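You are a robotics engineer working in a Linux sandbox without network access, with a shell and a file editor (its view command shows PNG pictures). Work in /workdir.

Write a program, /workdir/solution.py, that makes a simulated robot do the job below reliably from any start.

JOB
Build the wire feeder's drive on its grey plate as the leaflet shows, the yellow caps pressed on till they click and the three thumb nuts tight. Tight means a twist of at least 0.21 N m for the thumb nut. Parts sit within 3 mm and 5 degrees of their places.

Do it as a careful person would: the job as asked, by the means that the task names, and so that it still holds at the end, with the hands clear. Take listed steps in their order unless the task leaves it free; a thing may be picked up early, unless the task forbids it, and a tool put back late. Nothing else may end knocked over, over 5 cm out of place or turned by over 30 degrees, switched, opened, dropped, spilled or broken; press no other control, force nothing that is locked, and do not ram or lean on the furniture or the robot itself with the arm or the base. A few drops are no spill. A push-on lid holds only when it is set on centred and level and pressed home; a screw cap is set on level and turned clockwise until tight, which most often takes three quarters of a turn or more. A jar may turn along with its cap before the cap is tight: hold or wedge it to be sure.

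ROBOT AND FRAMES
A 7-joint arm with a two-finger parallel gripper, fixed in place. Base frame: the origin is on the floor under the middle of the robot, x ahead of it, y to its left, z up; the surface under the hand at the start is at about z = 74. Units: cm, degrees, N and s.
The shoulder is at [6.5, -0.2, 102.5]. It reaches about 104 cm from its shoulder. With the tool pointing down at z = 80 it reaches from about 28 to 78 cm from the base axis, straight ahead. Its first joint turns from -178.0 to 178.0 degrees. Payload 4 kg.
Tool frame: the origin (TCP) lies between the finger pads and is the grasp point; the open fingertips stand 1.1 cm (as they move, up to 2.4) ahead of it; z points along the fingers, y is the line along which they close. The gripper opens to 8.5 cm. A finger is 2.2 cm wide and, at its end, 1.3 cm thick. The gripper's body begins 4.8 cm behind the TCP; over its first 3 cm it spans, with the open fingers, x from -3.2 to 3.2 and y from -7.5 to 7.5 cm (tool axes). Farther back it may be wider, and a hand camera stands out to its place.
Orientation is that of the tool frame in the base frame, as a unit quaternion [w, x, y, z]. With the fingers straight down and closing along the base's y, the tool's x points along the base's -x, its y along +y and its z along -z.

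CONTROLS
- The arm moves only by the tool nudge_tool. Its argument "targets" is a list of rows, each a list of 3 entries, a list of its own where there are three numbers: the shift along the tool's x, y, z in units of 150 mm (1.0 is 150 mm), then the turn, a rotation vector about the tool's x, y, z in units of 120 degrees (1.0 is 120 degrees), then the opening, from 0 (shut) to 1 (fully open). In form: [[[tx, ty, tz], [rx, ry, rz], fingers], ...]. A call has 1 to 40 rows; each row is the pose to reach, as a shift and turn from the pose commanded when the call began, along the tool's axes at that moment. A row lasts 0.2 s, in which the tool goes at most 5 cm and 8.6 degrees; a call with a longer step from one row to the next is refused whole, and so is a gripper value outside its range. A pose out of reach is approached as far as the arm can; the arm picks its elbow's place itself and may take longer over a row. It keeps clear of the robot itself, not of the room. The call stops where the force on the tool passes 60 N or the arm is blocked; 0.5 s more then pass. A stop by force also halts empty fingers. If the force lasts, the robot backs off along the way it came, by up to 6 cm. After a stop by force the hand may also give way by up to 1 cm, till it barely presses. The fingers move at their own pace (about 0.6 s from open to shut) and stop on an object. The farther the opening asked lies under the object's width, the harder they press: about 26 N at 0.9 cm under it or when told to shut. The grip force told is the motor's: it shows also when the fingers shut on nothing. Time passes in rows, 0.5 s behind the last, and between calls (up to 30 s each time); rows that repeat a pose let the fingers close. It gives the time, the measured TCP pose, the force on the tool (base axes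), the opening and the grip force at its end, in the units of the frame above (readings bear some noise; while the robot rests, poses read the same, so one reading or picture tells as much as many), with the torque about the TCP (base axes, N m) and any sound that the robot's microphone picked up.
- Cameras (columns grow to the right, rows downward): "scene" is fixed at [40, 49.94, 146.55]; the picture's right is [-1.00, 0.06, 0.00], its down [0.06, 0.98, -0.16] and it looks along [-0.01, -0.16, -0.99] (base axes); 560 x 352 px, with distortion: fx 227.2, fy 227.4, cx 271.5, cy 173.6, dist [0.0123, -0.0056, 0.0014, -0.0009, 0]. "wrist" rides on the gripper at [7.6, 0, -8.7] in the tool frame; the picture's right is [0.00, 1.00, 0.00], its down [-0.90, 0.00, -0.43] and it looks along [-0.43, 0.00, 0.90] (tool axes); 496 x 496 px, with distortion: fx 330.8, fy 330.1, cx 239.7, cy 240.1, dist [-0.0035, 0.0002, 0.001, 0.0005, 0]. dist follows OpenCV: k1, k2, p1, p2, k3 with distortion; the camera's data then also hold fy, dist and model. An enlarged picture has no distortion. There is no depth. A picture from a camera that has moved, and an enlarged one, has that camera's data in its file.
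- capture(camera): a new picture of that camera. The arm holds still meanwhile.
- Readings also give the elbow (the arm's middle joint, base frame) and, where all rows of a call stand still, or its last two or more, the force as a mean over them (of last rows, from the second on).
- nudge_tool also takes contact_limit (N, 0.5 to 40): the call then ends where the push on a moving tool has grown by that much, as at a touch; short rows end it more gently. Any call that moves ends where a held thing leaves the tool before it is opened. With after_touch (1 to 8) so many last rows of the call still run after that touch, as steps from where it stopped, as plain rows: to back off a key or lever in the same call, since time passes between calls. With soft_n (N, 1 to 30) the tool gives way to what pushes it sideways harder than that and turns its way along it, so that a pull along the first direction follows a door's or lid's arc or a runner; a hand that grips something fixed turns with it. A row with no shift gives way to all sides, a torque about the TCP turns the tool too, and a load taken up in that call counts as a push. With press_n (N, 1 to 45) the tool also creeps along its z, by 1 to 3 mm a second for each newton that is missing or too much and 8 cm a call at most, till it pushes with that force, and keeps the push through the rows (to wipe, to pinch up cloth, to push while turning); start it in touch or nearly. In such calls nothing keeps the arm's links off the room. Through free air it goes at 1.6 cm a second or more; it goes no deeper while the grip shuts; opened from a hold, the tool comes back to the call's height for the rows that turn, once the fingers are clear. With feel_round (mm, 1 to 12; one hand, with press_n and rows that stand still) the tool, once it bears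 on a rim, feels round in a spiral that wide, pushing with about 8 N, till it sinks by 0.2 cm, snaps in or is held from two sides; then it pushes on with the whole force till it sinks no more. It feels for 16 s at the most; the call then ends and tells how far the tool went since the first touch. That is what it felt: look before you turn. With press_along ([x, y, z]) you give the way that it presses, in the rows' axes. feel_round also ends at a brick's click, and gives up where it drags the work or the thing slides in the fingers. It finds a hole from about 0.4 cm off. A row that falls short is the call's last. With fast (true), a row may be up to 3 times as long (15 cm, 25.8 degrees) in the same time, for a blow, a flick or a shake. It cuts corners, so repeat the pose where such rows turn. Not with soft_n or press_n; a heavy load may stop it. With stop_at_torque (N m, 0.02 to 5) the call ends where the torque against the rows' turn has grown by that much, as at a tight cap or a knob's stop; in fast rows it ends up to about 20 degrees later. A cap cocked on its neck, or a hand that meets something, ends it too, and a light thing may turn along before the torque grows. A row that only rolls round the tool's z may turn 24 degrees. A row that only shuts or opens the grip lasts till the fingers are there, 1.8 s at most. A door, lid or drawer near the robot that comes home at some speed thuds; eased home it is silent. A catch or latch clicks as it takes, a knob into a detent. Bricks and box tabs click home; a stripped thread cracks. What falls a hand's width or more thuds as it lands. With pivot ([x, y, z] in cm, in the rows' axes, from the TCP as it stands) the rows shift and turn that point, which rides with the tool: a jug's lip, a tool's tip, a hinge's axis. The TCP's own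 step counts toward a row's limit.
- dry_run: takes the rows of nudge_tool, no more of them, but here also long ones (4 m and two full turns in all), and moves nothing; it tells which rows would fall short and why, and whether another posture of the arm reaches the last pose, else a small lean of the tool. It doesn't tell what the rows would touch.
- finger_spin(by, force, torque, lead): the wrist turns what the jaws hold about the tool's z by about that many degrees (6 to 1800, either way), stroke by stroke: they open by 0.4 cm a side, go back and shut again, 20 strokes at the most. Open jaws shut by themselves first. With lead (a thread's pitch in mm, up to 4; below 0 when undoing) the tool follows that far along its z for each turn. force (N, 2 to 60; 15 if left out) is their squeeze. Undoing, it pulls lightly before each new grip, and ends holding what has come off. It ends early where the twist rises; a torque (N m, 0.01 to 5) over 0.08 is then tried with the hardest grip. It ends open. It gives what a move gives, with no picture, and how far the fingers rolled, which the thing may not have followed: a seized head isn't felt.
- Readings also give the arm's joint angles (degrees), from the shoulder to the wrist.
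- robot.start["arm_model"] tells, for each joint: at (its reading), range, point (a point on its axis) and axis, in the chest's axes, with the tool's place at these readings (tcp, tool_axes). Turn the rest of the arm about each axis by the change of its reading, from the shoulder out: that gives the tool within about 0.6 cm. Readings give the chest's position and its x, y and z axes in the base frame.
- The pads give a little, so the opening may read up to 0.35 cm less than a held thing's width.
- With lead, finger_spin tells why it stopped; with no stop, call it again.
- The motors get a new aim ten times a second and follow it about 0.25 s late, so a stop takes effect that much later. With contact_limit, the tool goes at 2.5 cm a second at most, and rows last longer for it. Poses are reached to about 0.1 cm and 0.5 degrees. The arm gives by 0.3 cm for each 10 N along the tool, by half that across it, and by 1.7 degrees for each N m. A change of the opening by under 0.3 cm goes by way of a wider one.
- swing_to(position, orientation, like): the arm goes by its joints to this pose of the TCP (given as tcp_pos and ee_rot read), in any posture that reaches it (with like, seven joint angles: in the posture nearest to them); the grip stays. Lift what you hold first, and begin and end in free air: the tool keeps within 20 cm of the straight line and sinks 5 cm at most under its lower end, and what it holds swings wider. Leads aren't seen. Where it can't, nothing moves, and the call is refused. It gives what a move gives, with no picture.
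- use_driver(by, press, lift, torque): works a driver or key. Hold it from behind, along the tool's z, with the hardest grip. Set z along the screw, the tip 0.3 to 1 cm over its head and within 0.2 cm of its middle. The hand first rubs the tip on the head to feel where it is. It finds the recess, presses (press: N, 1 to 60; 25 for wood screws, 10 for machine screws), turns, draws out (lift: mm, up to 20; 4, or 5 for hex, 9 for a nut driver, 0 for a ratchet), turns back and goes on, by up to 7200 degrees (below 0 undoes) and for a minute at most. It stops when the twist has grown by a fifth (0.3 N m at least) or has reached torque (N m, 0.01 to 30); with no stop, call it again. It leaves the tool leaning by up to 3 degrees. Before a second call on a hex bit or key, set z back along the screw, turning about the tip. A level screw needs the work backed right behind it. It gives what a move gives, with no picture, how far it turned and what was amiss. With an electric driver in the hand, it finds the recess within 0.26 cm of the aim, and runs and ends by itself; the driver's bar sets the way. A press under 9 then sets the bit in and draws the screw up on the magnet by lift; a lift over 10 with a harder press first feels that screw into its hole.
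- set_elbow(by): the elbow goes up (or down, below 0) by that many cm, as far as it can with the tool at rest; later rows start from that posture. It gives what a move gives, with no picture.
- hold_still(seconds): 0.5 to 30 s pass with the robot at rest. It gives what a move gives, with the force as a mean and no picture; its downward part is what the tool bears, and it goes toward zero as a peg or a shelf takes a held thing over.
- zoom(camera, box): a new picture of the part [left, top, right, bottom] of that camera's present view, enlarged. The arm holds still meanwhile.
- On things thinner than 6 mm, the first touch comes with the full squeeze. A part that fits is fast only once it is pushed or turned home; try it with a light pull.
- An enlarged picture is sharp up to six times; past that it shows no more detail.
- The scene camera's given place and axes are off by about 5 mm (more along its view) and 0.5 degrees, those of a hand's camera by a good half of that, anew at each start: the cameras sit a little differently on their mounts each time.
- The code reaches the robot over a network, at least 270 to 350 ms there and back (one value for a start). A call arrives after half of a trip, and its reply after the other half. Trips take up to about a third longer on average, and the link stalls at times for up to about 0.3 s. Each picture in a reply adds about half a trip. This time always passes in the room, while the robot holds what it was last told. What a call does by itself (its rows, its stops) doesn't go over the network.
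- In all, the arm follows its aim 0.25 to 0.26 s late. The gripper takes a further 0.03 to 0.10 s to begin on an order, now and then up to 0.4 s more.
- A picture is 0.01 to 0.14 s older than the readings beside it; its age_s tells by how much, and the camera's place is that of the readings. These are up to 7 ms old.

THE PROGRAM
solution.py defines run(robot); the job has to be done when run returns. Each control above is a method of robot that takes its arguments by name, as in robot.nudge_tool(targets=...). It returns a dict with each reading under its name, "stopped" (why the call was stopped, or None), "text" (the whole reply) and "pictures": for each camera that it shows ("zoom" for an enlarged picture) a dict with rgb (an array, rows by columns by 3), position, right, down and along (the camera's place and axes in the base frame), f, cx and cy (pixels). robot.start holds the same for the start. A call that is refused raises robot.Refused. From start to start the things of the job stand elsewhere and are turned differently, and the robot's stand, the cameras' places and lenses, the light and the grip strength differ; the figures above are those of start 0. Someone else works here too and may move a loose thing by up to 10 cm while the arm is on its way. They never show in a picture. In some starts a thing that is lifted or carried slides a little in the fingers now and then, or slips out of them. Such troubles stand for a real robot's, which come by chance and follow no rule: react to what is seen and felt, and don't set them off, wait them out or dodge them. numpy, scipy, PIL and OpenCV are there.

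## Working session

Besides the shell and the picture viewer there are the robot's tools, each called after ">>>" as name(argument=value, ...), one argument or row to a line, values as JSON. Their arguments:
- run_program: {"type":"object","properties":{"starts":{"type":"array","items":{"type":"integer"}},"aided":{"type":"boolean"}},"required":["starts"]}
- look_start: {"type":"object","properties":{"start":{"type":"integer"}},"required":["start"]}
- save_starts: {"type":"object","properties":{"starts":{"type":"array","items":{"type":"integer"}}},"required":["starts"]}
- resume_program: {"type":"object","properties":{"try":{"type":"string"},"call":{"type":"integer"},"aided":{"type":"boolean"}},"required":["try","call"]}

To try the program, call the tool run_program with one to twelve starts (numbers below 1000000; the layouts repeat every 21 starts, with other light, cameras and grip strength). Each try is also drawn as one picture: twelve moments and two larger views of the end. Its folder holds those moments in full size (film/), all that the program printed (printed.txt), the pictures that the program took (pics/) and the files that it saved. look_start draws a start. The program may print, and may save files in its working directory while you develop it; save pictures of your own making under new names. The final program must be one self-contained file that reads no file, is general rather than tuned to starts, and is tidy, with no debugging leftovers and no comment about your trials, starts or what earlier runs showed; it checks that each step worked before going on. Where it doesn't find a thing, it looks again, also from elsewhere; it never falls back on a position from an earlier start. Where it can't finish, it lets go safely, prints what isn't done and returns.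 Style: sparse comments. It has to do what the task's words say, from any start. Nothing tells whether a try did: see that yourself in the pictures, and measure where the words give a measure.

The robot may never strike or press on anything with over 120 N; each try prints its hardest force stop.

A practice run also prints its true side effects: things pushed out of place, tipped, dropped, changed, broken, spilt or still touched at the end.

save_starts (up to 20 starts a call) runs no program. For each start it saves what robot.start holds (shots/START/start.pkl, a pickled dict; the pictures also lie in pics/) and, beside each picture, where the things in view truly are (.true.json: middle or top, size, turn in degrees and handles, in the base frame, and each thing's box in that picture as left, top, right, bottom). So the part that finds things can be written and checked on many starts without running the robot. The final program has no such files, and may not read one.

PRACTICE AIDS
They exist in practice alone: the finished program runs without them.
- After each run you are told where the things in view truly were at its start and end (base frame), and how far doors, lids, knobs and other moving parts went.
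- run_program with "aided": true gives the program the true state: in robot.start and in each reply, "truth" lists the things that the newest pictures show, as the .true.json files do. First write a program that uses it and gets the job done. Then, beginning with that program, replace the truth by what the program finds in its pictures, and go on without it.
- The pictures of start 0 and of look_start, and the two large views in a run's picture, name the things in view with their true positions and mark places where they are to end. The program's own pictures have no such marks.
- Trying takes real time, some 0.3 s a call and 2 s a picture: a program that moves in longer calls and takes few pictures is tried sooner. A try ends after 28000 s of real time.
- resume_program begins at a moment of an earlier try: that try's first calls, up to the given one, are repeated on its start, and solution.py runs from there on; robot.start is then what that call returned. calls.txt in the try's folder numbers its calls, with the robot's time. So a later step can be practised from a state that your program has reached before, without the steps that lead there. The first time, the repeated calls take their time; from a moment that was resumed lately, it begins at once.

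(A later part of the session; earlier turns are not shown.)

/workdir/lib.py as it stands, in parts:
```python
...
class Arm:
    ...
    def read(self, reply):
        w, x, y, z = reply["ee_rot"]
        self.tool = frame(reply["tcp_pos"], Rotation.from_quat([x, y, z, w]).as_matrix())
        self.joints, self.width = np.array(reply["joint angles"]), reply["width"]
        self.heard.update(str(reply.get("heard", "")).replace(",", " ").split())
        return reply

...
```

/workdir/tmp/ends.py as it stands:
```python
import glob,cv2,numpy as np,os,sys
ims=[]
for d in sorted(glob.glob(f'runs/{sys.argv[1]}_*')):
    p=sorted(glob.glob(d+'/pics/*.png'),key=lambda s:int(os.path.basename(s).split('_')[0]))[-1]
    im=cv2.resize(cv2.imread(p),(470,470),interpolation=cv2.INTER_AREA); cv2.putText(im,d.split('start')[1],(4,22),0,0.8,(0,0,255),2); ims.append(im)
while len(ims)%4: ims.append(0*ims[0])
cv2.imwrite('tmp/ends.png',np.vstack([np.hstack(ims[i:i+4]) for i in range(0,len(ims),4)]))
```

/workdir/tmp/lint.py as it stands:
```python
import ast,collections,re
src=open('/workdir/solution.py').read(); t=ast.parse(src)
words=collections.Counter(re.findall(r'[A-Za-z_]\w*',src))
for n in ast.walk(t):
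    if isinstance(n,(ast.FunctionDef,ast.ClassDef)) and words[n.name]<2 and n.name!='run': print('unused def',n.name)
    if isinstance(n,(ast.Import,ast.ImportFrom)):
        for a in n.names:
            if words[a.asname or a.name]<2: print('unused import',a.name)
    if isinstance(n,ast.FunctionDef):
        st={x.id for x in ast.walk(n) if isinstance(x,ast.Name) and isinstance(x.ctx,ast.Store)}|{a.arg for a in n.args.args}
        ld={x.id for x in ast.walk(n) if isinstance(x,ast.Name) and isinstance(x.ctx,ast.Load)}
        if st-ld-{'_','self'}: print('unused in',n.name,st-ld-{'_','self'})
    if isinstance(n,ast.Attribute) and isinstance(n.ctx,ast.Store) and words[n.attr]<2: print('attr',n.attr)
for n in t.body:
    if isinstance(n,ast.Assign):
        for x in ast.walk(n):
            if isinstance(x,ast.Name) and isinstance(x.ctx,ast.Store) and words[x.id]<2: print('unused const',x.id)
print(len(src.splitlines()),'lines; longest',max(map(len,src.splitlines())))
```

View /workdir/tmp/m0.png

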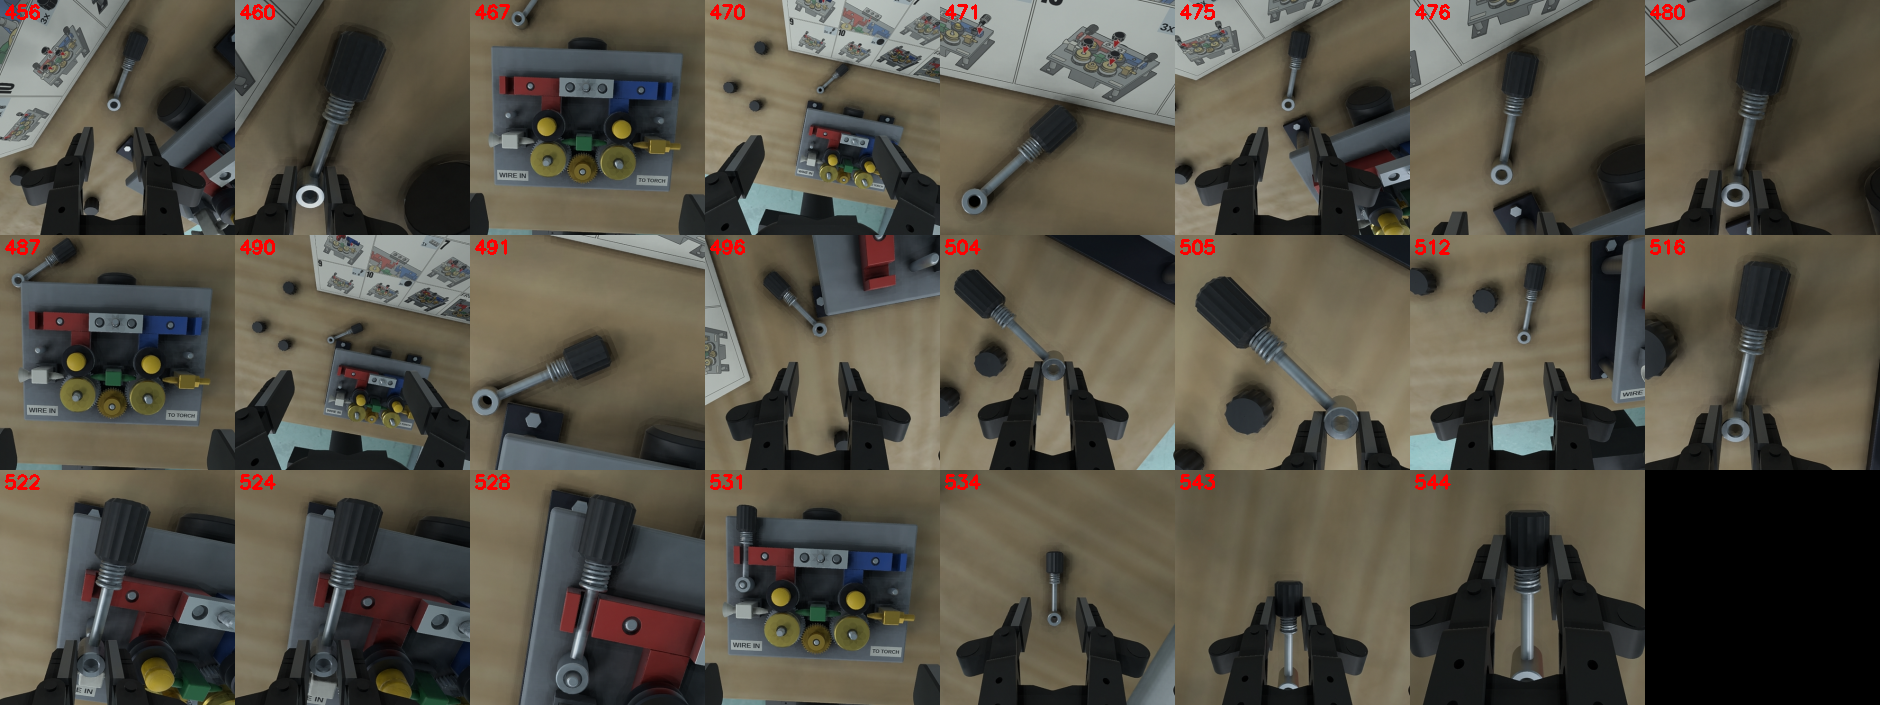

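```bash
cd /workdir; python3 - <<'E'
import glob,re,collections
carr=collections.Counter(); slip=collections.Counter()
for f in sorted(glob.glob('/workdir/runs/0*/debug.txt')):
    L=open(f).read().split('\n'); kind=None; g=''
    for i,l in enumerate(L):
        m=re.match(r'grasp (.*?) \[',l)
        if m: kind=m.group(1); g=l
        if l.startswith('width'): carr[kind]+=1
        if 'left the tool' in l:
            slip[kind]+=1
            if kind=='lever':
                print(f.split('/')[-2],g[:150]); print('    ',L[i-1][:200]); print('    ',l[:260]); print('    ',L[i+1][:120])
print({k:(slip[k],carr[k]) for k in carr})
E
```

```text
018_start10 grasp lever [47.98   3.657 74.018] 0 [0. 0. 1.] 1.8 2.5 [  6.225  40.941  77.534 -12.27  -15.794 -37.844]
     first [ 0.069 -0.01   0.007] 0.85 free [-0.014  0.009  0.034] [-0.17   0.087 -0.088] 0.85
        [464 1376.2] nudge_tool {'targets': 6} tcp [44.11, 5.96, 86.04] F [0.5, 0.2, -0.4] w 0.59 q [40, 21, 24, 128, 20, 20, -69] STOP stopped in row 6: the held thing left the tool 
     DROPPED the lever slipped out of the fingers [44.11  5.96 86.04] [ -4.441 -12.091   5.046]
018_start4 grasp lever [53.471 18.028 73.95 ] 0 None 1.8 3.4000000000000004 [20.801 50.771 77.691  0.    -0.    27.474]
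     first [ 0.074  0.001 -0.009] 0.87 free [ 0.009  0.    -0.037] [ 0.137 -0.288 -0.047] 0.86
        [505 962.5] nudge_tool {'targets': 5} tcp [53.44, 18.16, 86.83] F [0.2, 0.0, 0.5] w 0.42 q [20, 37, -2, 88, 2, 55, 26] STOP stopped in row 5: the held thing left the tool 
     DROPPED the lever slipped out of the fingers [53.44 18.16 86.83] [21.448 -0.557  5.901]
023_start25 grasp lever [69.821 -3.026 74.028] 0 None 1.8 3.4 [  -2.873   63.529   77.769    0.      -0.    -155.272]
        [707 1802.8] nudge_tool {'targets': 3} tcp [69.44, -3.24, 80.29] F [0.1, 0.0, 0.1] w 1.76 q [6, 58, 20, 60, -19, 65, -145]  
        [709 1810.8] nudge_tool {'targets': 26} tcp [60.15, 16.97, 80.23] F [-1.9, 1.6, -0.4] w 0.5 q [15, 49, -3, 78, 3, 52, -77] STOP stopped in row 17: the held thing left the tool 
     DROPPED the lever slipped out of the fingers [27.035  3.315 -0.78 ]
023_start34 grasp lever [54.422 16.351 74.063] 0 None 1.8 3.4 [18.999 51.339 77.804  0.    -0.    53.483]
     DROPPED the lever slipped out of the fingers [28.31  -5.826 -0.733]
        [717 1657.1] nudge_tool {'targets': 2} tcp [54.72, 16.74, 80.49] F [0.9, 1.0, 2.7] w 0.43 q [31, 44, 21, 91, -20, 48, 69] STOP stopped in row 1: the held thing left the tool 
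        [719 1661.9] nudge_tool {'targets': 18} tcp [38.59, 40.26, 104.94] F [0.2, 0.4, 0.1] w 8.51 q [72, 20, 30, 86, -13, 6
023_start34 grasp lever [51.285 18.76  74.063] 0 None 1.8 3.4 [22.402 49.403 77.804  0.    -0.    -9.919]
        [750 1733.2] nudge_tool {'targets': 3} tcp [51.73, 18.88, 80.36] F [-0.1, 0.2, -0.5] w 1.77 q [32, 42, 15, 96, -14, 45, 2]  
        [752 1740.7] nudge_tool {'targets': 21} tcp [48.85, 36.41, 91.17] F [-0.1, -0.5, -1.3] w 0.59 q [46, 41, 11, 73, -7, 68, -2] STOP stopped in row 20: the held thing left the tool {'heard': 'thud'}
     DROPPED the lever slipped out of the fingers [10.279  4.098 10.126]
039_start0 grasp lever [14.411 54.851 74.931] 90 [ 0. -1.  0.] 2.2 3.8 [ 76.112  52.027  76.858 -28.883  27.432  46.476]
     set down [-22.835  -1.91    1.8  ] [ 0. -1.  0.]
        [844 2360.1] nudge_tool {'targets': 31} tcp [15.03, 50.08, 80.52] F [0.8, 0.2, 0.2] w 0.96 q [97, 69, 11, 48, 15, 99, -60] STOP stopped in row 20: the held thing left the tool 
     DROPPED the lever slipped out of the fingers [-23.286  -0.159  -0.521]
039_start0 grasp lever [29.188 51.935 75.006] 96 [-0.999  0.037  0.   ] 0.7 2.3 [ 69.035  54.275  76.932 -19.82    8.17  -22.207]
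     set down [-24.01    5.136  -6.11 ] [-0.999  0.037  0.   ]
        [863 2469.0] nudge_tool {'targets': 28} tcp [25.23, 50.93, 77.92] F [-0.3, -0.2, 0.6] w 0.01 q [84, 59, 7, 67, 15, 71, -40] STOP stopped in row 1: the held thing left the tool 
     DROPPED the lever slipped out of the fingers [-16.672   7.652  -3.124]
039_start3 grasp lever [49.01  37.165 74.091] 0 None 1.8 3.4 [ 41.144  56.607  77.831   0.      0.    127.5  ]
        [800 2186.0] nudge_tool {'targets': 1} tcp [48.6, 37.32, 78.52] F [1.6, 0.3, -0.3] w 1.77 q [30, 53, -21, 78, 21, 53, 113]  
        [802 2204.8] nudge_tool {'targets': 25} tcp [62.9, 25.64, 85.18] F [-0.3, -1.6, 1.0] w 0.4 q [21, 52, -7, 61, 6, 66, 72] STOP stopped in row 14: the held thing left the tool 
     DROPPED the lever slipped out of the fingers [-2.169 16.417  4.106]
039_start3 grasp lever [44.756 41.848 74.09 ] 0 None 1.8 3.4 [ 47.509  56.801  77.831   0.      0.    127.491]
        [838 2314.9] nudge_tool {'targets': 1} tcp [44.4, 41.9, 78.59] F [-0.5, 0.1, -0.9] w 1.77 q [40, 51, -14, 79, 14, 52, 117]  
        [840 2331.4] nudge_tool {'targets': 29} tcp [56.13, 35.4, 83.0] F [1.7, -0.6, 0.2] w 0.38 q [33, 53, -5, 64, 4, 63, 94] STOP stopped in row 12: the held thing left the tool 
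     DROPPED the lever slipped out of the fingers [-13.858  18.524   1.926]
{'gear': (8, 234), 'pinion': (4, 105), 'inlet guide': (0, 84), 'centre guide': (2, 104), 'outlet guide': (2, 85), 'drive roll': (10, 154), 'red arm': (0, 68), 'blue arm': (1, 73), 'bridge': (4, 92), 'pressure roll': (9, 148), 'cap': (7, 202), 'nut': (7, 239), 'lever': (9, 167)}
```

>>> run_program(
  starts=[751266,772204,793142,814080,835018,855956,876894,897832,918770],
)

```text
start 751266: the program ran to its end; ended at 1825 s after 781 calls; force stops 0; side effects: none; picture: runs/042_start751266/film.png
truly, at the start (base frame, cm): brass pinion middle [10.2, 61.8, 75.3], turned -138.0 degrees; drive gear middle [29.8, 60.3, 75.0], turned 8.0 degrees; grooved drive roll middle [21.6, 73.9, 75.0], turned 149.0 degrees; drive gear middle [42.6, 57.7, 75.0], turned 18.0 degrees; grooved drive roll middle [37.0, 69.3, 75.0], turned -84.0 degrees; inlet guide middle [32.5, 43.4, 76.0], turned -5.0 degrees; centre guide middle [54.9, 43.9, 76.0], turned -44.0 degrees; outlet guide middle [15.0, 52.9, 76.0], turned 20.0 degrees; pressure arm middle [64.4, 29.0, 76.5], turned -132.0 degrees; pressure roll middle [58.1, 47.6, 75.0], turned -76.0 degrees; tension lever middle [85.0, 27.7, 75.1], turned 19.0 degrees; pressure arm middle [67.9, 7.0, 76.5], turned 40.0 degrees; pressure roll middle [51.3, 10.4, 75.0], turned 52.0 degrees; tension lever middle [82.8, 8.7, 75.1], turned 150.0 degrees; pivot bridge middle [58.5, 19.6, 74.5], turned -54.0 degrees; retaining cap middle [68.1, 22.0, 74.8], turned 19.0 degrees
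truly, at the end (base frame, cm): brass pinion middle [43.3, 31.2, 82.3], turned 87.0 degrees; drive gear middle [47.1, 29.5, 82.0], turned -80.0 degrees; grooved drive roll middle [47.2, 29.4, 84.0], turned -153.0 degrees; drive gear middle [41.4, 35.1, 82.0], turned -67.0 degrees; grooved drive roll middle [41.4, 35.1, 84.0], turned 174.0 degrees; inlet guide middle [39.9, 39.5, 83.0], turned -45.0 degrees; centre guide middle [45.8, 33.7, 83.0], turned 134.0 degrees; outlet guide middle [51.7, 27.8, 83.0], turned -45.0 degrees; pressure arm middle [44.7, 40.3, 83.5], turned -45.0 degrees; pressure roll middle [44.2, 37.9, 84.0], turned -91.0 degrees; tension lever middle [44.3, 44.7, 82.1], turned -46.0 degrees; pressure arm middle [52.4, 32.7, 83.5], turned -45.0 degrees; pressure roll middle [49.9, 32.2, 84.0], turned 82.0 degrees; tension lever middle [56.8, 32.3, 82.1], turned -45.0 degrees; pivot bridge middle [50.1, 38.1, 83.3], turned -45.0 degrees; retaining cap middle [44.2, 37.9, 85.8], turned 49.0 degrees
Setback: the fingers missed the gear.
Setback: the drive roll slipped out of the fingers.
A thumb nut is tight at 0.32 N m.
A thumb nut is tight at 0.32 N m.
A thumb nut is tight at 0.31 N m.
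The drive is built: all parts are seated, both caps have clicked and the three nuts are tight.

start 772204: the program ran to its end; ended at 1757 s after 769 calls; force stops 0; side effects: none; picture: runs/042_start772204/film.png
truly, at the start (base frame, cm): brass pinion middle [9.7, 55.6, 75.3], turned -7.0 degrees; drive gear middle [13.3, 76.5, 75.0], turned 117.0 degrees; grooved drive roll middle [26.0, 53.1, 75.0], turned -175.0 degrees; drive gear middle [7.8, 71.1, 75.0], turned -140.0 degrees; grooved drive roll middle [31.3, 59.8, 75.0], turned 165.0 degrees; inlet guide middle [18.8, 48.2, 76.0], turned 53.0 degrees; centre guide middle [53.3, 52.7, 76.0], turned 170.0 degrees; outlet guide middle [24.7, 69.1, 76.0], turned 29.0 degrees; pressure arm middle [46.1, 20.6, 76.5], turned 38.0 degrees; pressure roll middle [61.4, 15.7, 75.0], turned 88.0 degrees; tension lever middle [55.1, 28.6, 75.1], turned -37.0 degrees; pressure arm middle [67.9, 26.3, 76.5], turned -98.0 degrees; pressure roll middle [30.5, 36.6, 75.0], turned -95.0 degrees; tension lever middle [79.7, 7.2, 75.1], turned 125.0 degrees; pivot bridge middle [81.6, 24.7, 74.5], turned -51.0 degrees; retaining cap middle [67.5, 40.0, 74.8], turned -84.0 degrees
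truly, at the end (base frame, cm): brass pinion middle [36.2, 38.3, 82.3], turned 38.0 degrees; drive gear middle [40.0, 36.5, 82.0], turned 142.0 degrees; grooved drive roll middle [34.4, 42.2, 84.0], turned 154.0 degrees; drive gear middle [34.4, 42.1, 82.0], turned -110.0 degrees; grooved drive roll middle [40.1, 36.5, 84.0], turned -155.0 degrees; inlet guide middle [32.8, 46.6, 83.0], turned -45.0 degrees; centre guide middle [38.7, 40.9, 83.0], turned 135.0 degrees; outlet guide middle [44.6, 34.9, 83.0], turned -45.0 degrees; pressure arm middle [37.7, 47.4, 83.5], turned -45.0 degrees; pressure roll middle [42.8, 39.3, 84.0], turned 119.0 degrees; tension lever middle [37.3, 51.8, 82.1], turned -46.0 degrees; pressure arm middle [45.2, 39.8, 83.5], turned -45.0 degrees; pressure roll middle [37.1, 45.0, 84.0], turned -82.0 degrees; tension lever middle [49.6, 39.3, 82.1], turned -45.0 degrees; pivot bridge middle [43.1, 45.2, 83.3], turned -45.0 degrees; retaining cap middle [42.8, 39.3, 85.8], turned -99.0 degrees
A thumb nut is tight at 0.33 N m.
A thumb nut is tight at 0.39 N m.
A thumb nut is tight at 0.33 N m.
The drive is built: all parts are seated, both caps have clicked and the three nuts are tight.

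start 793142: the program ran to its end; ended at 1720 s after 768 calls; force stops 0; side effects: none; picture: runs/042_start793142/film.png
truly, at the start (base frame, cm): brass pinion middle [25.6, 62.7, 75.3], turned -48.0 degrees; drive gear middle [20.8, 70.3, 75.0], turned 104.0 degrees; grooved drive roll middle [16.6, 57.3, 75.0], turned 69.0 degrees; drive gear middle [16.1, 77.1, 75.0], turned 49.0 degrees; grooved drive roll middle [1.6, 66.9, 75.0], turned -176.0 degrees; inlet guide middle [35.7, 70.5, 76.0], turned 12.0 degrees; centre guide middle [10.6, 62.2, 76.0], turned -78.0 degrees; outlet guide middle [2.9, 77.0, 76.0], turned -32.0 degrees; pressure arm middle [26.4, 37.9, 76.5], turned -60.0 degrees; pressure roll middle [55.1, 14.9, 75.0], turned -43.0 degrees; tension lever middle [52.9, 26.8, 75.1], turned 28.0 degrees; pressure arm middle [68.6, 6.1, 76.5], turned -96.0 degrees; pressure roll middle [61.5, 17.7, 75.0], turned 116.0 degrees; tension lever middle [61.5, 33.5, 75.1], turned 59.0 degrees; pivot bridge middle [55.1, 40.7, 74.5], turned -15.0 degrees; retaining cap middle [47.7, 58.6, 74.8], turned -67.0 degrees
truly, at the end (base frame, cm): brass pinion middle [32.6, 41.9, 82.3], turned 12.0 degrees; drive gear middle [30.9, 45.7, 82.0], turned 149.0 degrees; grooved drive roll middle [30.9, 45.7, 84.0], turned 133.0 degrees; drive gear middle [36.5, 40.0, 82.0], turned 66.0 degrees; grooved drive roll middle [36.5, 40.1, 84.0], turned 44.0 degrees; inlet guide middle [29.3, 50.1, 83.0], turned -45.0 degrees; centre guide middle [35.2, 44.3, 83.0], turned -45.0 degrees; outlet guide middle [41.1, 38.4, 83.0], turned -45.0 degrees; pressure arm middle [34.1, 50.9, 83.5], turned -45.0 degrees; pressure roll middle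 [33.6, 48.5, 84.0], turned -13.0 degrees; tension lever middle [33.8, 55.3, 82.1], turned -45.0 degrees; pressure arm middle [41.7, 43.3, 83.5], turned -45.0 degrees; pressure roll middle [39.3, 42.9, 84.0], turned 146.0 degrees; tension lever middle [46.2, 42.9, 82.1], turned -45.0 degrees; pivot bridge middle [39.5, 48.7, 83.3], turned 135.0 degrees; retaining cap middle [33.6, 48.5, 85.8], turned -66.0 degrees
Setback: the fingers missed the gear.
A thumb nut is tight at 0.33 N m.
A thumb nut is tight at 0.38 N m.
A thumb nut is tight at 0.34 N m.
The drive is built: all parts are seated, both caps have clicked and the three nuts are tight.

start 814080: the program ran to its end; ended at 1757 s after 753 calls; force stops 0; side effects: none; picture: runs/042_start814080/film.png
truly, at the start (base frame, cm): brass pinion middle [55.0, 33.8, 75.3], turned 94.0 degrees; drive gear middle [68.3, 37.3, 75.0], turned 33.0 degrees; grooved drive roll middle [38.0, 29.5, 75.0], turned -105.0 degrees; drive gear middle [48.8, 54.1, 75.0], turned -160.0 degrees; grooved drive roll middle [36.9, 54.7, 75.0], turned 127.0 degrees; inlet guide middle [63.6, 10.3, 76.0], turned -160.0 degrees; centre guide middle [34.5, 18.3, 76.0], turned -79.0 degrees; outlet guide middle [67.8, 56.5, 76.0], turned -89.0 degrees; pressure arm middle [42.4, -10.9, 76.5], turned -91.0 degrees; pressure roll middle [52.9, -7.3, 75.0], turned 135.0 degrees; tension lever middle [61.9, -1.7, 75.1], turned 139.0 degrees; pressure arm middle [43.9, -26.1, 76.5], turned -142.0 degrees; pressure roll middle [59.2, -39.0, 75.0], turned 11.0 degrees; tension lever middle [73.3, -22.2, 75.1], turned 91.0 degrees; pivot bridge middle [37.2, 8.3, 74.5], turned -40.0 degrees; retaining cap middle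 [33.8, -14.1, 74.8], turned -25.0 degrees
truly, at the end (base frame, cm): brass pinion middle [42.6, 11.5, 82.3], turned 149.0 degrees; drive gear middle [44.2, 15.5, 82.0], turned 79.0 degrees; grooved drive roll middle [44.2, 15.5, 84.0], turned -60.0 degrees; drive gear middle [44.2, 7.5, 82.0], turned -135.0 degrees; grooved drive roll middle [44.2, 7.5, 84.0], turned -28.0 degrees; inlet guide middle [46.2, 19.7, 83.0], turned -90.0 degrees; centre guide middle [46.2, 11.5, 83.0], turned -90.0 degrees; outlet guide middle [46.2, 3.1, 83.0], turned -90.0 degrees; pressure arm middle [50.1, 16.9, 83.5], turned -90.0 degrees; pressure roll middle [48.0, 15.5, 84.0], turned 151.0 degrees; tension lever middle [52.9, 20.3, 82.1], turned -91.0 degrees; pressure arm middle [50.1, 6.2, 83.5], turned -90.0 degrees; pressure roll middle [48.0, 7.5, 84.0], turned 41.0 degrees; tension lever middle [52.9, 2.7, 82.1], turned -90.0 degrees; pivot bridge middle [52.4, 11.5, 83.3], turned 90.0 degrees; retaining cap middle [48.0, 15.5, 85.8], turned 25.0 degrees
A thumb nut is tight at 0.32 N m.
A thumb nut is tight at 0.31 N m.
A thumb nut is tight at 0.32 N m.
The drive is built: all parts are seated, both caps have clicked and the three nuts are tight.

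start 835018: the program ran to its end; ended at 1860 s after 782 calls; force stops 0; side effects: none; picture: runs/042_start835018/film.png
truly, at the start (base frame, cm): brass pinion middle [22.9, 33.0, 75.3], turned -144.0 degrees; drive gear middle [37.8, 81.8, 75.0], turned -141.0 degrees; grooved drive roll middle [4.6, 75.2, 75.0], turned -46.0 degrees; drive gear middle [10.3, 59.9, 75.0], turned -164.0 degrees; grooved drive roll middle [19.4, 64.1, 75.0], turned 166.0 degrees; inlet guide middle [30.2, 51.0, 76.0], turned -118.0 degrees; centre guide middle [-3.7, 61.4, 76.0], turned -6.0 degrees; outlet guide middle [20.6, 47.7, 76.0], turned -123.0 degrees; pressure arm middle [50.4, 22.7, 76.5], turned 122.0 degrees; pressure roll middle [63.7, 4.3, 75.0], turned 125.0 degrees; tension lever middle [80.6, 26.8, 75.1], turned 168.0 degrees; pressure arm middle [49.0, 9.2, 76.5], turned -54.0 degrees; pressure roll middle [67.7, 17.5, 75.0], turned -9.0 degrees; tension lever middle [61.8, 29.9, 75.1], turned 98.0 degrees; pivot bridge middle [55.9, 35.5, 74.5], turned -122.0 degrees; retaining cap middle [71.5, 34.2, 74.8], turned 164.0 degrees
truly, at the end (base frame, cm): brass pinion middle [32.6, 34.7, 82.3], turned -69.0 degrees; drive gear middle [36.5, 32.9, 82.0], turned -146.0 degrees; grooved drive roll middle [36.6, 33.0, 84.0], turned 174.0 degrees; drive gear middle [30.9, 38.6, 82.0], turned -140.0 degrees; grooved drive roll middle [30.9, 38.6, 84.0], turned -129.0 degrees; inlet guide middle [29.4, 43.0, 83.0], turned -45.0 degrees; centre guide middle [35.2, 37.2, 83.0], turned -45.0 degrees; outlet guide middle [41.1, 31.3, 83.0], turned -45.0 degrees; pressure arm middle [34.2, 43.9, 83.5], turned -45.0 degrees; pressure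 roll middle [39.3, 35.8, 84.0], turned 170.0 degrees; tension lever middle [46.1, 35.8, 82.1], turned -44.0 degrees; pressure arm middle [41.7, 36.3, 83.5], turned -45.0 degrees; pressure roll middle [33.7, 41.4, 84.0], turned 21.0 degrees; tension lever middle [33.7, 48.2, 82.1], turned -46.0 degrees; pivot bridge middle [39.5, 41.6, 83.3], turned -45.0 degrees; retaining cap middle [39.3, 35.7, 85.8], turned 179.0 degrees
A thumb nut is tight at 0.34 N m.
A thumb nut is tight at 0.39 N m.
A thumb nut is tight at 0.31 N m.
The drive is built: all parts are seated, both caps have clicked and the three nuts are tight.

start 855956: the program ran to its end; ended at 1837 s after 771 calls; force stops 0; side effects: none; picture: runs/042_start855956/film.png
truly, at the start (base frame, cm): brass pinion middle [44.2, 15.8, 75.3], turned -54.0 degrees; drive gear middle [53.1, 36.5, 75.0], turned 75.0 degrees; grooved drive roll middle [75.9, 13.6, 75.0], turned 105.0 degrees; drive gear middle [61.8, 37.9, 75.0], turned 131.0 degrees; grooved drive roll middle [49.3, 54.4, 75.0], turned 174.0 degrees; inlet guide middle [58.9, 26.4, 76.0], turned -66.0 degrees; centre guide middle [46.3, 29.2, 76.0], turned 137.0 degrees; outlet guide middle [75.7, 28.6, 76.0], turned 116.0 degrees; pressure arm middle [51.8, -8.4, 76.5], turned -83.0 degrees; pressure roll middle [46.9, 2.5, 75.0], turned -2.0 degrees; tension lever middle [81.3, -15.7, 75.1], turned 68.0 degrees; pressure arm middle [50.2, -29.1, 76.5], turned 86.0 degrees; pressure roll middle [67.2, -11.2, 75.0], turned -8.0 degrees; tension lever middle [74.6, -40.0, 75.1], turned 65.0 degrees; pivot bridge middle [64.5, -35.4, 74.5], turned -152.0 degrees; retaining cap middle [61.3, -24.0, 74.8], turned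 -89.0 degrees
truly, at the end (base frame, cm): brass pinion middle [52.6, 11.5, 82.3], turned 1.0 degrees; drive gear middle [54.1, 15.5, 82.0], turned 100.0 degrees; grooved drive roll middle [54.1, 15.5, 84.0], turned 170.0 degrees; drive gear middle [54.2, 7.5, 82.0], turned 169.0 degrees; grooved drive roll middle [54.2, 7.5, 84.0], turned 34.0 degrees; inlet guide middle [56.2, 19.7, 83.0], turned -90.0 degrees; centre guide middle [56.2, 11.5, 83.0], turned -90.0 degrees; outlet guide middle [56.2, 3.1, 83.0], turned -90.0 degrees; pressure arm middle [60.2, 16.8, 83.5], turned -90.0 degrees; pressure roll middle [58.0, 15.5, 84.0], turned -166.0 degrees; tension lever middle [62.9, 20.2, 82.1], turned -90.0 degrees; pressure arm middle [60.1, 6.2, 83.5], turned -90.0 degrees; pressure roll middle [58.0, 7.6, 84.0], turned 7.0 degrees; tension lever middle [63.0, 2.7, 82.1], turned -90.0 degrees; pivot bridge middle [62.4, 11.4, 83.3], turned -90.0 degrees; retaining cap middle [58.0, 7.5, 85.8], turned -49.0 degrees
A thumb nut is tight at 0.35 N m.
A thumb nut is tight at 0.34 N m.
A thumb nut is tight at 0.36 N m.
The drive is built: all parts are seated, both caps have clicked and the three nuts are tight.

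start 876894: the program ran to its end; ended at 1737 s after 740 calls; force stops 0; side effects: none; picture: runs/042_start876894/film.png
truly, at the start (base frame, cm): brass pinion middle [20.8, 48.0, 75.3], turned -42.0 degrees; drive gear middle [11.3, 64.5, 75.0], turned 111.0 degrees; grooved drive roll middle [24.1, 35.4, 75.0], turned -23.0 degrees; drive gear middle [22.6, 69.8, 75.0], turned 103.0 degrees; grooved drive roll middle [4.7, 55.5, 75.0], turned 173.0 degrees; inlet guide middle [26.5, 75.5, 76.0], turned 161.0 degrees; centre guide middle [19.1, 57.7, 76.0], turned 77.0 degrees; outlet guide middle [39.6, 66.0, 76.0], turned 23.0 degrees; pressure arm middle [51.8, 21.4, 76.5], turned -27.0 degrees; pressure roll middle [40.0, 18.1, 75.0], turned -165.0 degrees; tension lever middle [29.8, 27.1, 75.1], turned 63.0 degrees; pressure arm middle [61.9, 7.7, 76.5], turned 13.0 degrees; pressure roll middle [75.4, 18.2, 75.0], turned -73.0 degrees; tension lever middle [57.6, 36.0, 75.1], turned -4.0 degrees; pivot bridge middle [67.3, 25.5, 74.5], turned -121.0 degrees; retaining cap middle [70.7, 3.5, 74.8], turned 129.0 degrees
truly, at the end (base frame, cm): brass pinion middle [32.6, 34.8, 82.3], turned 3.0 degrees; drive gear middle [36.6, 33.0, 82.0], turned 130.0 degrees; grooved drive roll middle [30.9, 38.6, 84.0], turned -115.0 degrees; drive gear middle [30.9, 38.6, 82.0], turned 147.0 degrees; grooved drive roll middle [36.5, 33.0, 84.0], turned 25.0 degrees; inlet guide middle [29.3, 43.0, 83.0], turned -45.0 degrees; centre guide middle [35.1, 37.3, 83.0], turned 135.0 degrees; outlet guide middle [41.1, 31.3, 83.0], turned -45.0 degrees; pressure arm middle [34.1, 43.8, 83.5], turned -45.0 degrees; pressure roll middle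 [33.6, 41.4, 84.0], turned -165.0 degrees; tension lever middle [46.1, 35.8, 82.1], turned -45.0 degrees; pressure arm middle [41.7, 36.3, 83.5], turned -45.0 degrees; pressure roll middle [39.2, 35.8, 84.0], turned -88.0 degrees; tension lever middle [33.7, 48.2, 82.1], turned -45.0 degrees; pivot bridge middle [39.5, 41.6, 83.3], turned -45.0 degrees; retaining cap middle [39.2, 35.8, 85.8], turned 174.0 degrees
Setback: the red arm slipped out of the fingers.
A thumb nut is tight at 0.34 N m.
A thumb nut is tight at 0.32 N m.
A thumb nut is tight at 0.39 N m.
The drive is built: all parts are seated, both caps have clicked and the three nuts are tight.

start 897832: the program ran to its end; ended at 1729 s after 750 calls; force stops 0; side effects: none; picture: runs/042_start897832/film.png
truly, at the start (base frame, cm): brass pinion middle [12.9, 47.8, 75.3], turned -159.0 degrees; drive gear middle [27.8, 65.7, 75.0], turned -13.0 degrees; grooved drive roll middle [19.0, 60.5, 75.0], turned -45.0 degrees; drive gear middle [23.2, 52.8, 75.0], turned -59.0 degrees; grooved drive roll middle [30.0, 56.7, 75.0], turned 116.0 degrees; inlet guide middle [62.1, 45.4, 76.0], turned 143.0 degrees; centre guide middle [39.4, 76.8, 76.0], turned -126.0 degrees; outlet guide middle [8.4, 69.4, 76.0], turned -117.0 degrees; pressure arm middle [59.5, 15.4, 76.5], turned -127.0 degrees; pressure roll middle [37.7, 22.3, 75.0], turned 120.0 degrees; tension lever middle [53.7, 28.3, 75.1], turned 64.0 degrees; pressure arm middle [64.3, 2.6, 76.5], turned -120.0 degrees; pressure roll middle [79.1, 17.5, 75.0], turned -175.0 degrees; tension lever middle [49.0, 50.8, 75.1], turned 63.0 degrees; pivot bridge middle [69.0, 32.6, 74.5], turned -140.0 degrees; retaining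 cap middle [61.0, 36.4, 74.8], turned -132.0 degrees
truly, at the end (base frame, cm): brass pinion middle [36.2, 38.2, 82.3], turned -114.0 degrees; drive gear middle [40.0, 36.5, 82.0], turned 27.0 degrees; grooved drive roll middle [40.1, 36.6, 84.0], turned -170.0 degrees; drive gear middle [34.4, 42.2, 82.0], turned -19.0 degrees; grooved drive roll middle [34.5, 42.2, 84.0], turned 151.0 degrees; inlet guide middle [32.9, 46.6, 83.0], turned -45.0 degrees; centre guide middle [38.7, 40.8, 83.0], turned -45.0 degrees; outlet guide middle [44.6, 34.8, 83.0], turned -45.0 degrees; pressure arm middle [37.7, 47.4, 83.5], turned -45.0 degrees; pressure roll middle [37.1, 44.9, 84.0], turned 135.0 degrees; tension lever middle [37.2, 51.8, 82.1], turned -45.0 degrees; pressure arm middle [45.3, 39.8, 83.5], turned -45.0 degrees; pressure roll middle [42.8, 39.3, 84.0], turned -146.0 degrees; tension lever middle [49.6, 39.3, 82.1], turned -45.0 degrees; pivot bridge middle [43.0, 45.1, 83.3], turned -45.0 degrees; retaining cap middle [37.2, 44.9, 85.8], turned -108.0 degrees
Setback: the fingers missed the pinion.
A thumb nut is tight at 0.35 N m.
A thumb nut is tight at 0.34 N m.
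A thumb nut is tight at 0.36 N m.
The drive is built: all parts are seated, both caps have clicked and the three nuts are tight.

start 918770: the program ran to its end; ended at 1755 s after 752 calls; force stops 0; side effects: none; picture: runs/042_start918770/film.png
truly, at the start (base frame, cm): brass pinion middle [51.9, 0.0, 75.3], turned 132.0 degrees; drive gear middle [63.7, -22.9, 75.0], turned -75.0 degrees; grooved drive roll middle [63.1, 10.8, 75.0], turned 26.0 degrees; drive gear middle [77.1, -16.7, 75.0], turned -77.0 degrees; grooved drive roll middle [68.6, -10.3, 75.0], turned 172.0 degrees; inlet guide middle [55.2, -37.8, 76.0], turned 173.0 degrees; centre guide middle [56.0, -10.1, 76.0], turned -106.0 degrees; outlet guide middle [74.9, -5.2, 76.0], turned -89.0 degrees; pressure arm middle [39.3, -72.2, 76.5], turned 146.0 degrees; pressure roll middle [9.0, -41.1, 75.0], turned -20.0 degrees; tension lever middle [16.2, -49.0, 75.1], turned 166.0 degrees; pressure arm middle [-1.2, -57.4, 76.5], turned -83.0 degrees; pressure roll middle [31.9, -51.3, 75.0], turned -70.0 degrees; tension lever middle [22.4, -37.0, 75.1], turned 148.0 degrees; pivot bridge middle [28.5, -42.2, 74.5], turned -152.0 degrees; retaining cap middle [34.2, -16.0, 74.8], turned 161.0 degrees
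truly, at the end (base frame, cm): brass pinion middle [38.3, -22.0, 82.3], turned 174.0 degrees; drive gear middle [42.2, -20.3, 82.0], turned -35.0 degrees; grooved drive roll middle [36.5, -25.9, 84.0], turned -125.0 degrees; drive gear middle [36.5, -25.9, 82.0], turned -42.0 degrees; grooved drive roll middle [42.1, -20.2, 84.0], turned -118.0 degrees; inlet guide middle [46.6, -18.7, 83.0], turned -135.0 degrees; centre guide middle [40.8, -24.6, 83.0], turned -135.0 degrees; outlet guide middle [34.9, -30.5, 83.0], turned -135.0 degrees; pressure arm middle [47.4, -23.6, 83.5], turned -135.0 degrees; pressure roll middle [39.2, -28.7, 84.0], turned 25.0 degrees; tension lever middle [39.4, -35.5, 82.1], turned -135.0 degrees; pressure arm middle [39.8, -31.1, 83.5], turned -135.0 degrees; pressure roll middle [45.0, -23.0, 84.0], turned -52.0 degrees; tension lever middle [51.8, -23.1, 82.1], turned -135.0 degrees; pivot bridge middle [45.2, -28.9, 83.3], turned 45.0 degrees; retaining cap middle [45.0, -23.1, 85.8], turned 12.0 degrees
Setback: the fingers missed the drive roll.
Setback: the pressure roll slipped out of the fingers.
A thumb nut is tight at 0.31 N m.
A thumb nut is tight at 0.38 N m.
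A thumb nut is tight at 0.34 N m.
The drive is built: all parts are seated, both caps have clicked and the three nuts are tight.
```

```bash
cd /workdir; python3 tmp/ends.py 042; cmp solution.py tmp/v9_solution.py && cmp solution.py runs/042_start918770/solution.py && cmp solution.py runs/041_start500010/solution.py && echo same build; python3 tmp/lint.py; cat runs/04[12]_*/printed.txt | grep -c slipped; cat runs/04[12]_*/printed.txt | grep -c missed; cat runs/04[12]_*/printed.txt | grep -c 'ended short'; cat runs/04[12]_*/printed.txt | grep -v -E 'slipped|missed|ended short|tight at|is built' | sort | uniq -c; cat runs/04[12]_*/printed.txt | grep -o 'at 0\.[0-9]*' | sort | sed -n '1p;$p'; cat runs/04[12]_*/printed.txt | grep -c 'tight at'; grep -n '#' solution.py | cut -c1-150
```

```text
same build
1938 lines; longest 133
19
12
2
at 0.31
at 0.40
63
21:# ---------------------------------------------------------------- poses (4 x 4, cm and degrees)
96:# ---------------------------------------------------------------- shapes
260:# ---------------------------------------------------------------- the kit
389:    hold: np.ndarray            # the tool's pose on the part
391:    rest: np.ndarray = None     # the side up with which the part is then set down; None if it is fitted
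398:    tone: tuple     # log red/green, log blue/green and log green, less those of the table
399:    period: float   # the turn after which it looks the same again; 0 if it is round
400:    grasps: list    # those to fit it with
401:    pinches: list   # those to fetch it or turn it over with
403:    best_up: tuple = (0, 0, 1)  # the nearer to this its upper side, the sooner it can be stood upright
458:    place: np.ndarray   # in the plate's frame
459:    depth: float        # how far it goes down its pin or pocket
485:OPEN_EDGES, WALLS = (-63.0, -16.5), (62.5, 56.0)    # the bench's bounds in x and y of the plate's frame
524:# ---------------------------------------------------------------- pictures
540:        self.others = []    # (shape, pose) of what may hide a part, besides the hand
898:# ---------------------------------------------------------------- kinematics
974:# ---------------------------------------------------------------- the arm
1001:        self.held = None    # its pose is in the tool frame
1109:# ---------------------------------------------------------------- what is where
1121:        self.fallen = set()     # kinds of which one may have been tipped over
1122:        self.reference = None   # the plate from above, as the last step left it
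1416:# ---------------------------------------------------------------- grasps
1479:        self.failed = []    # poses of the tool at which a grasp has come to nothing
1480:        self.used = []      # where parts have been set down
1620:# ---------------------------------------------------------------- the job
1642:        self.near = None        # where the part in hand or sought was last
1643:        self.slant = np.eye(4)  # what a free fit of the held part gets wrong
```

View /workdir/tmp/ends.png

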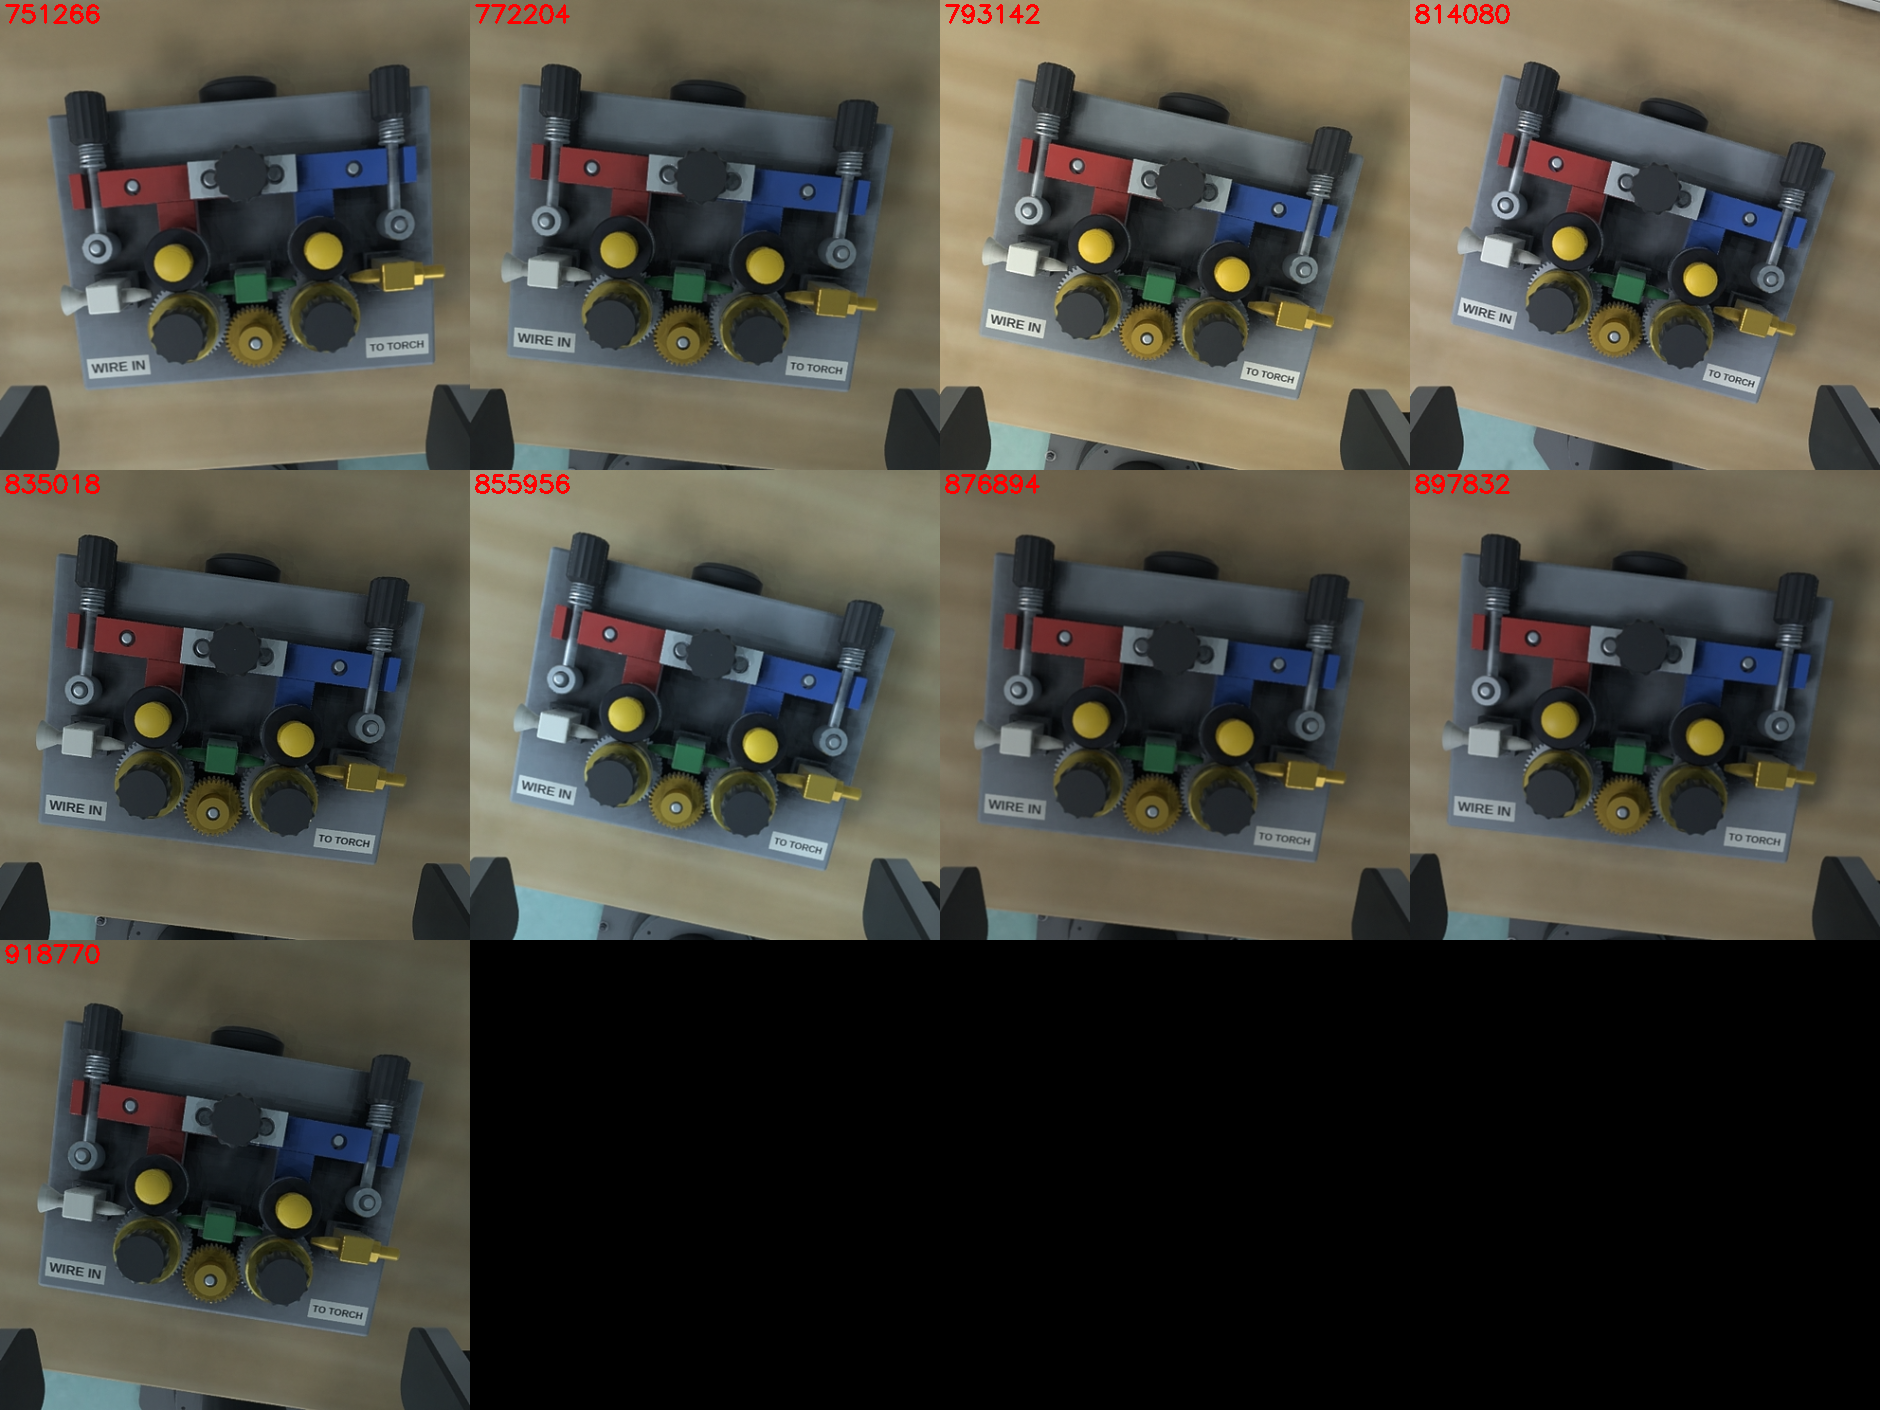

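```bash
cd /workdir && cmp solution.py tmp/v9_solution.py && echo "same as tested build" && python3 -c "import ast;ast.parse(open('solution.py').read());print('parses')" && wc -l solution.py && ls runs | tail -4 && grep -nE "open\(|truth|pickle|imwrite|np\.load|np\.save" solution.py | head
```

```text
same as tested build
parses
1938 solution.py
042_start855956
042_start876894
042_start897832
042_start918770
```

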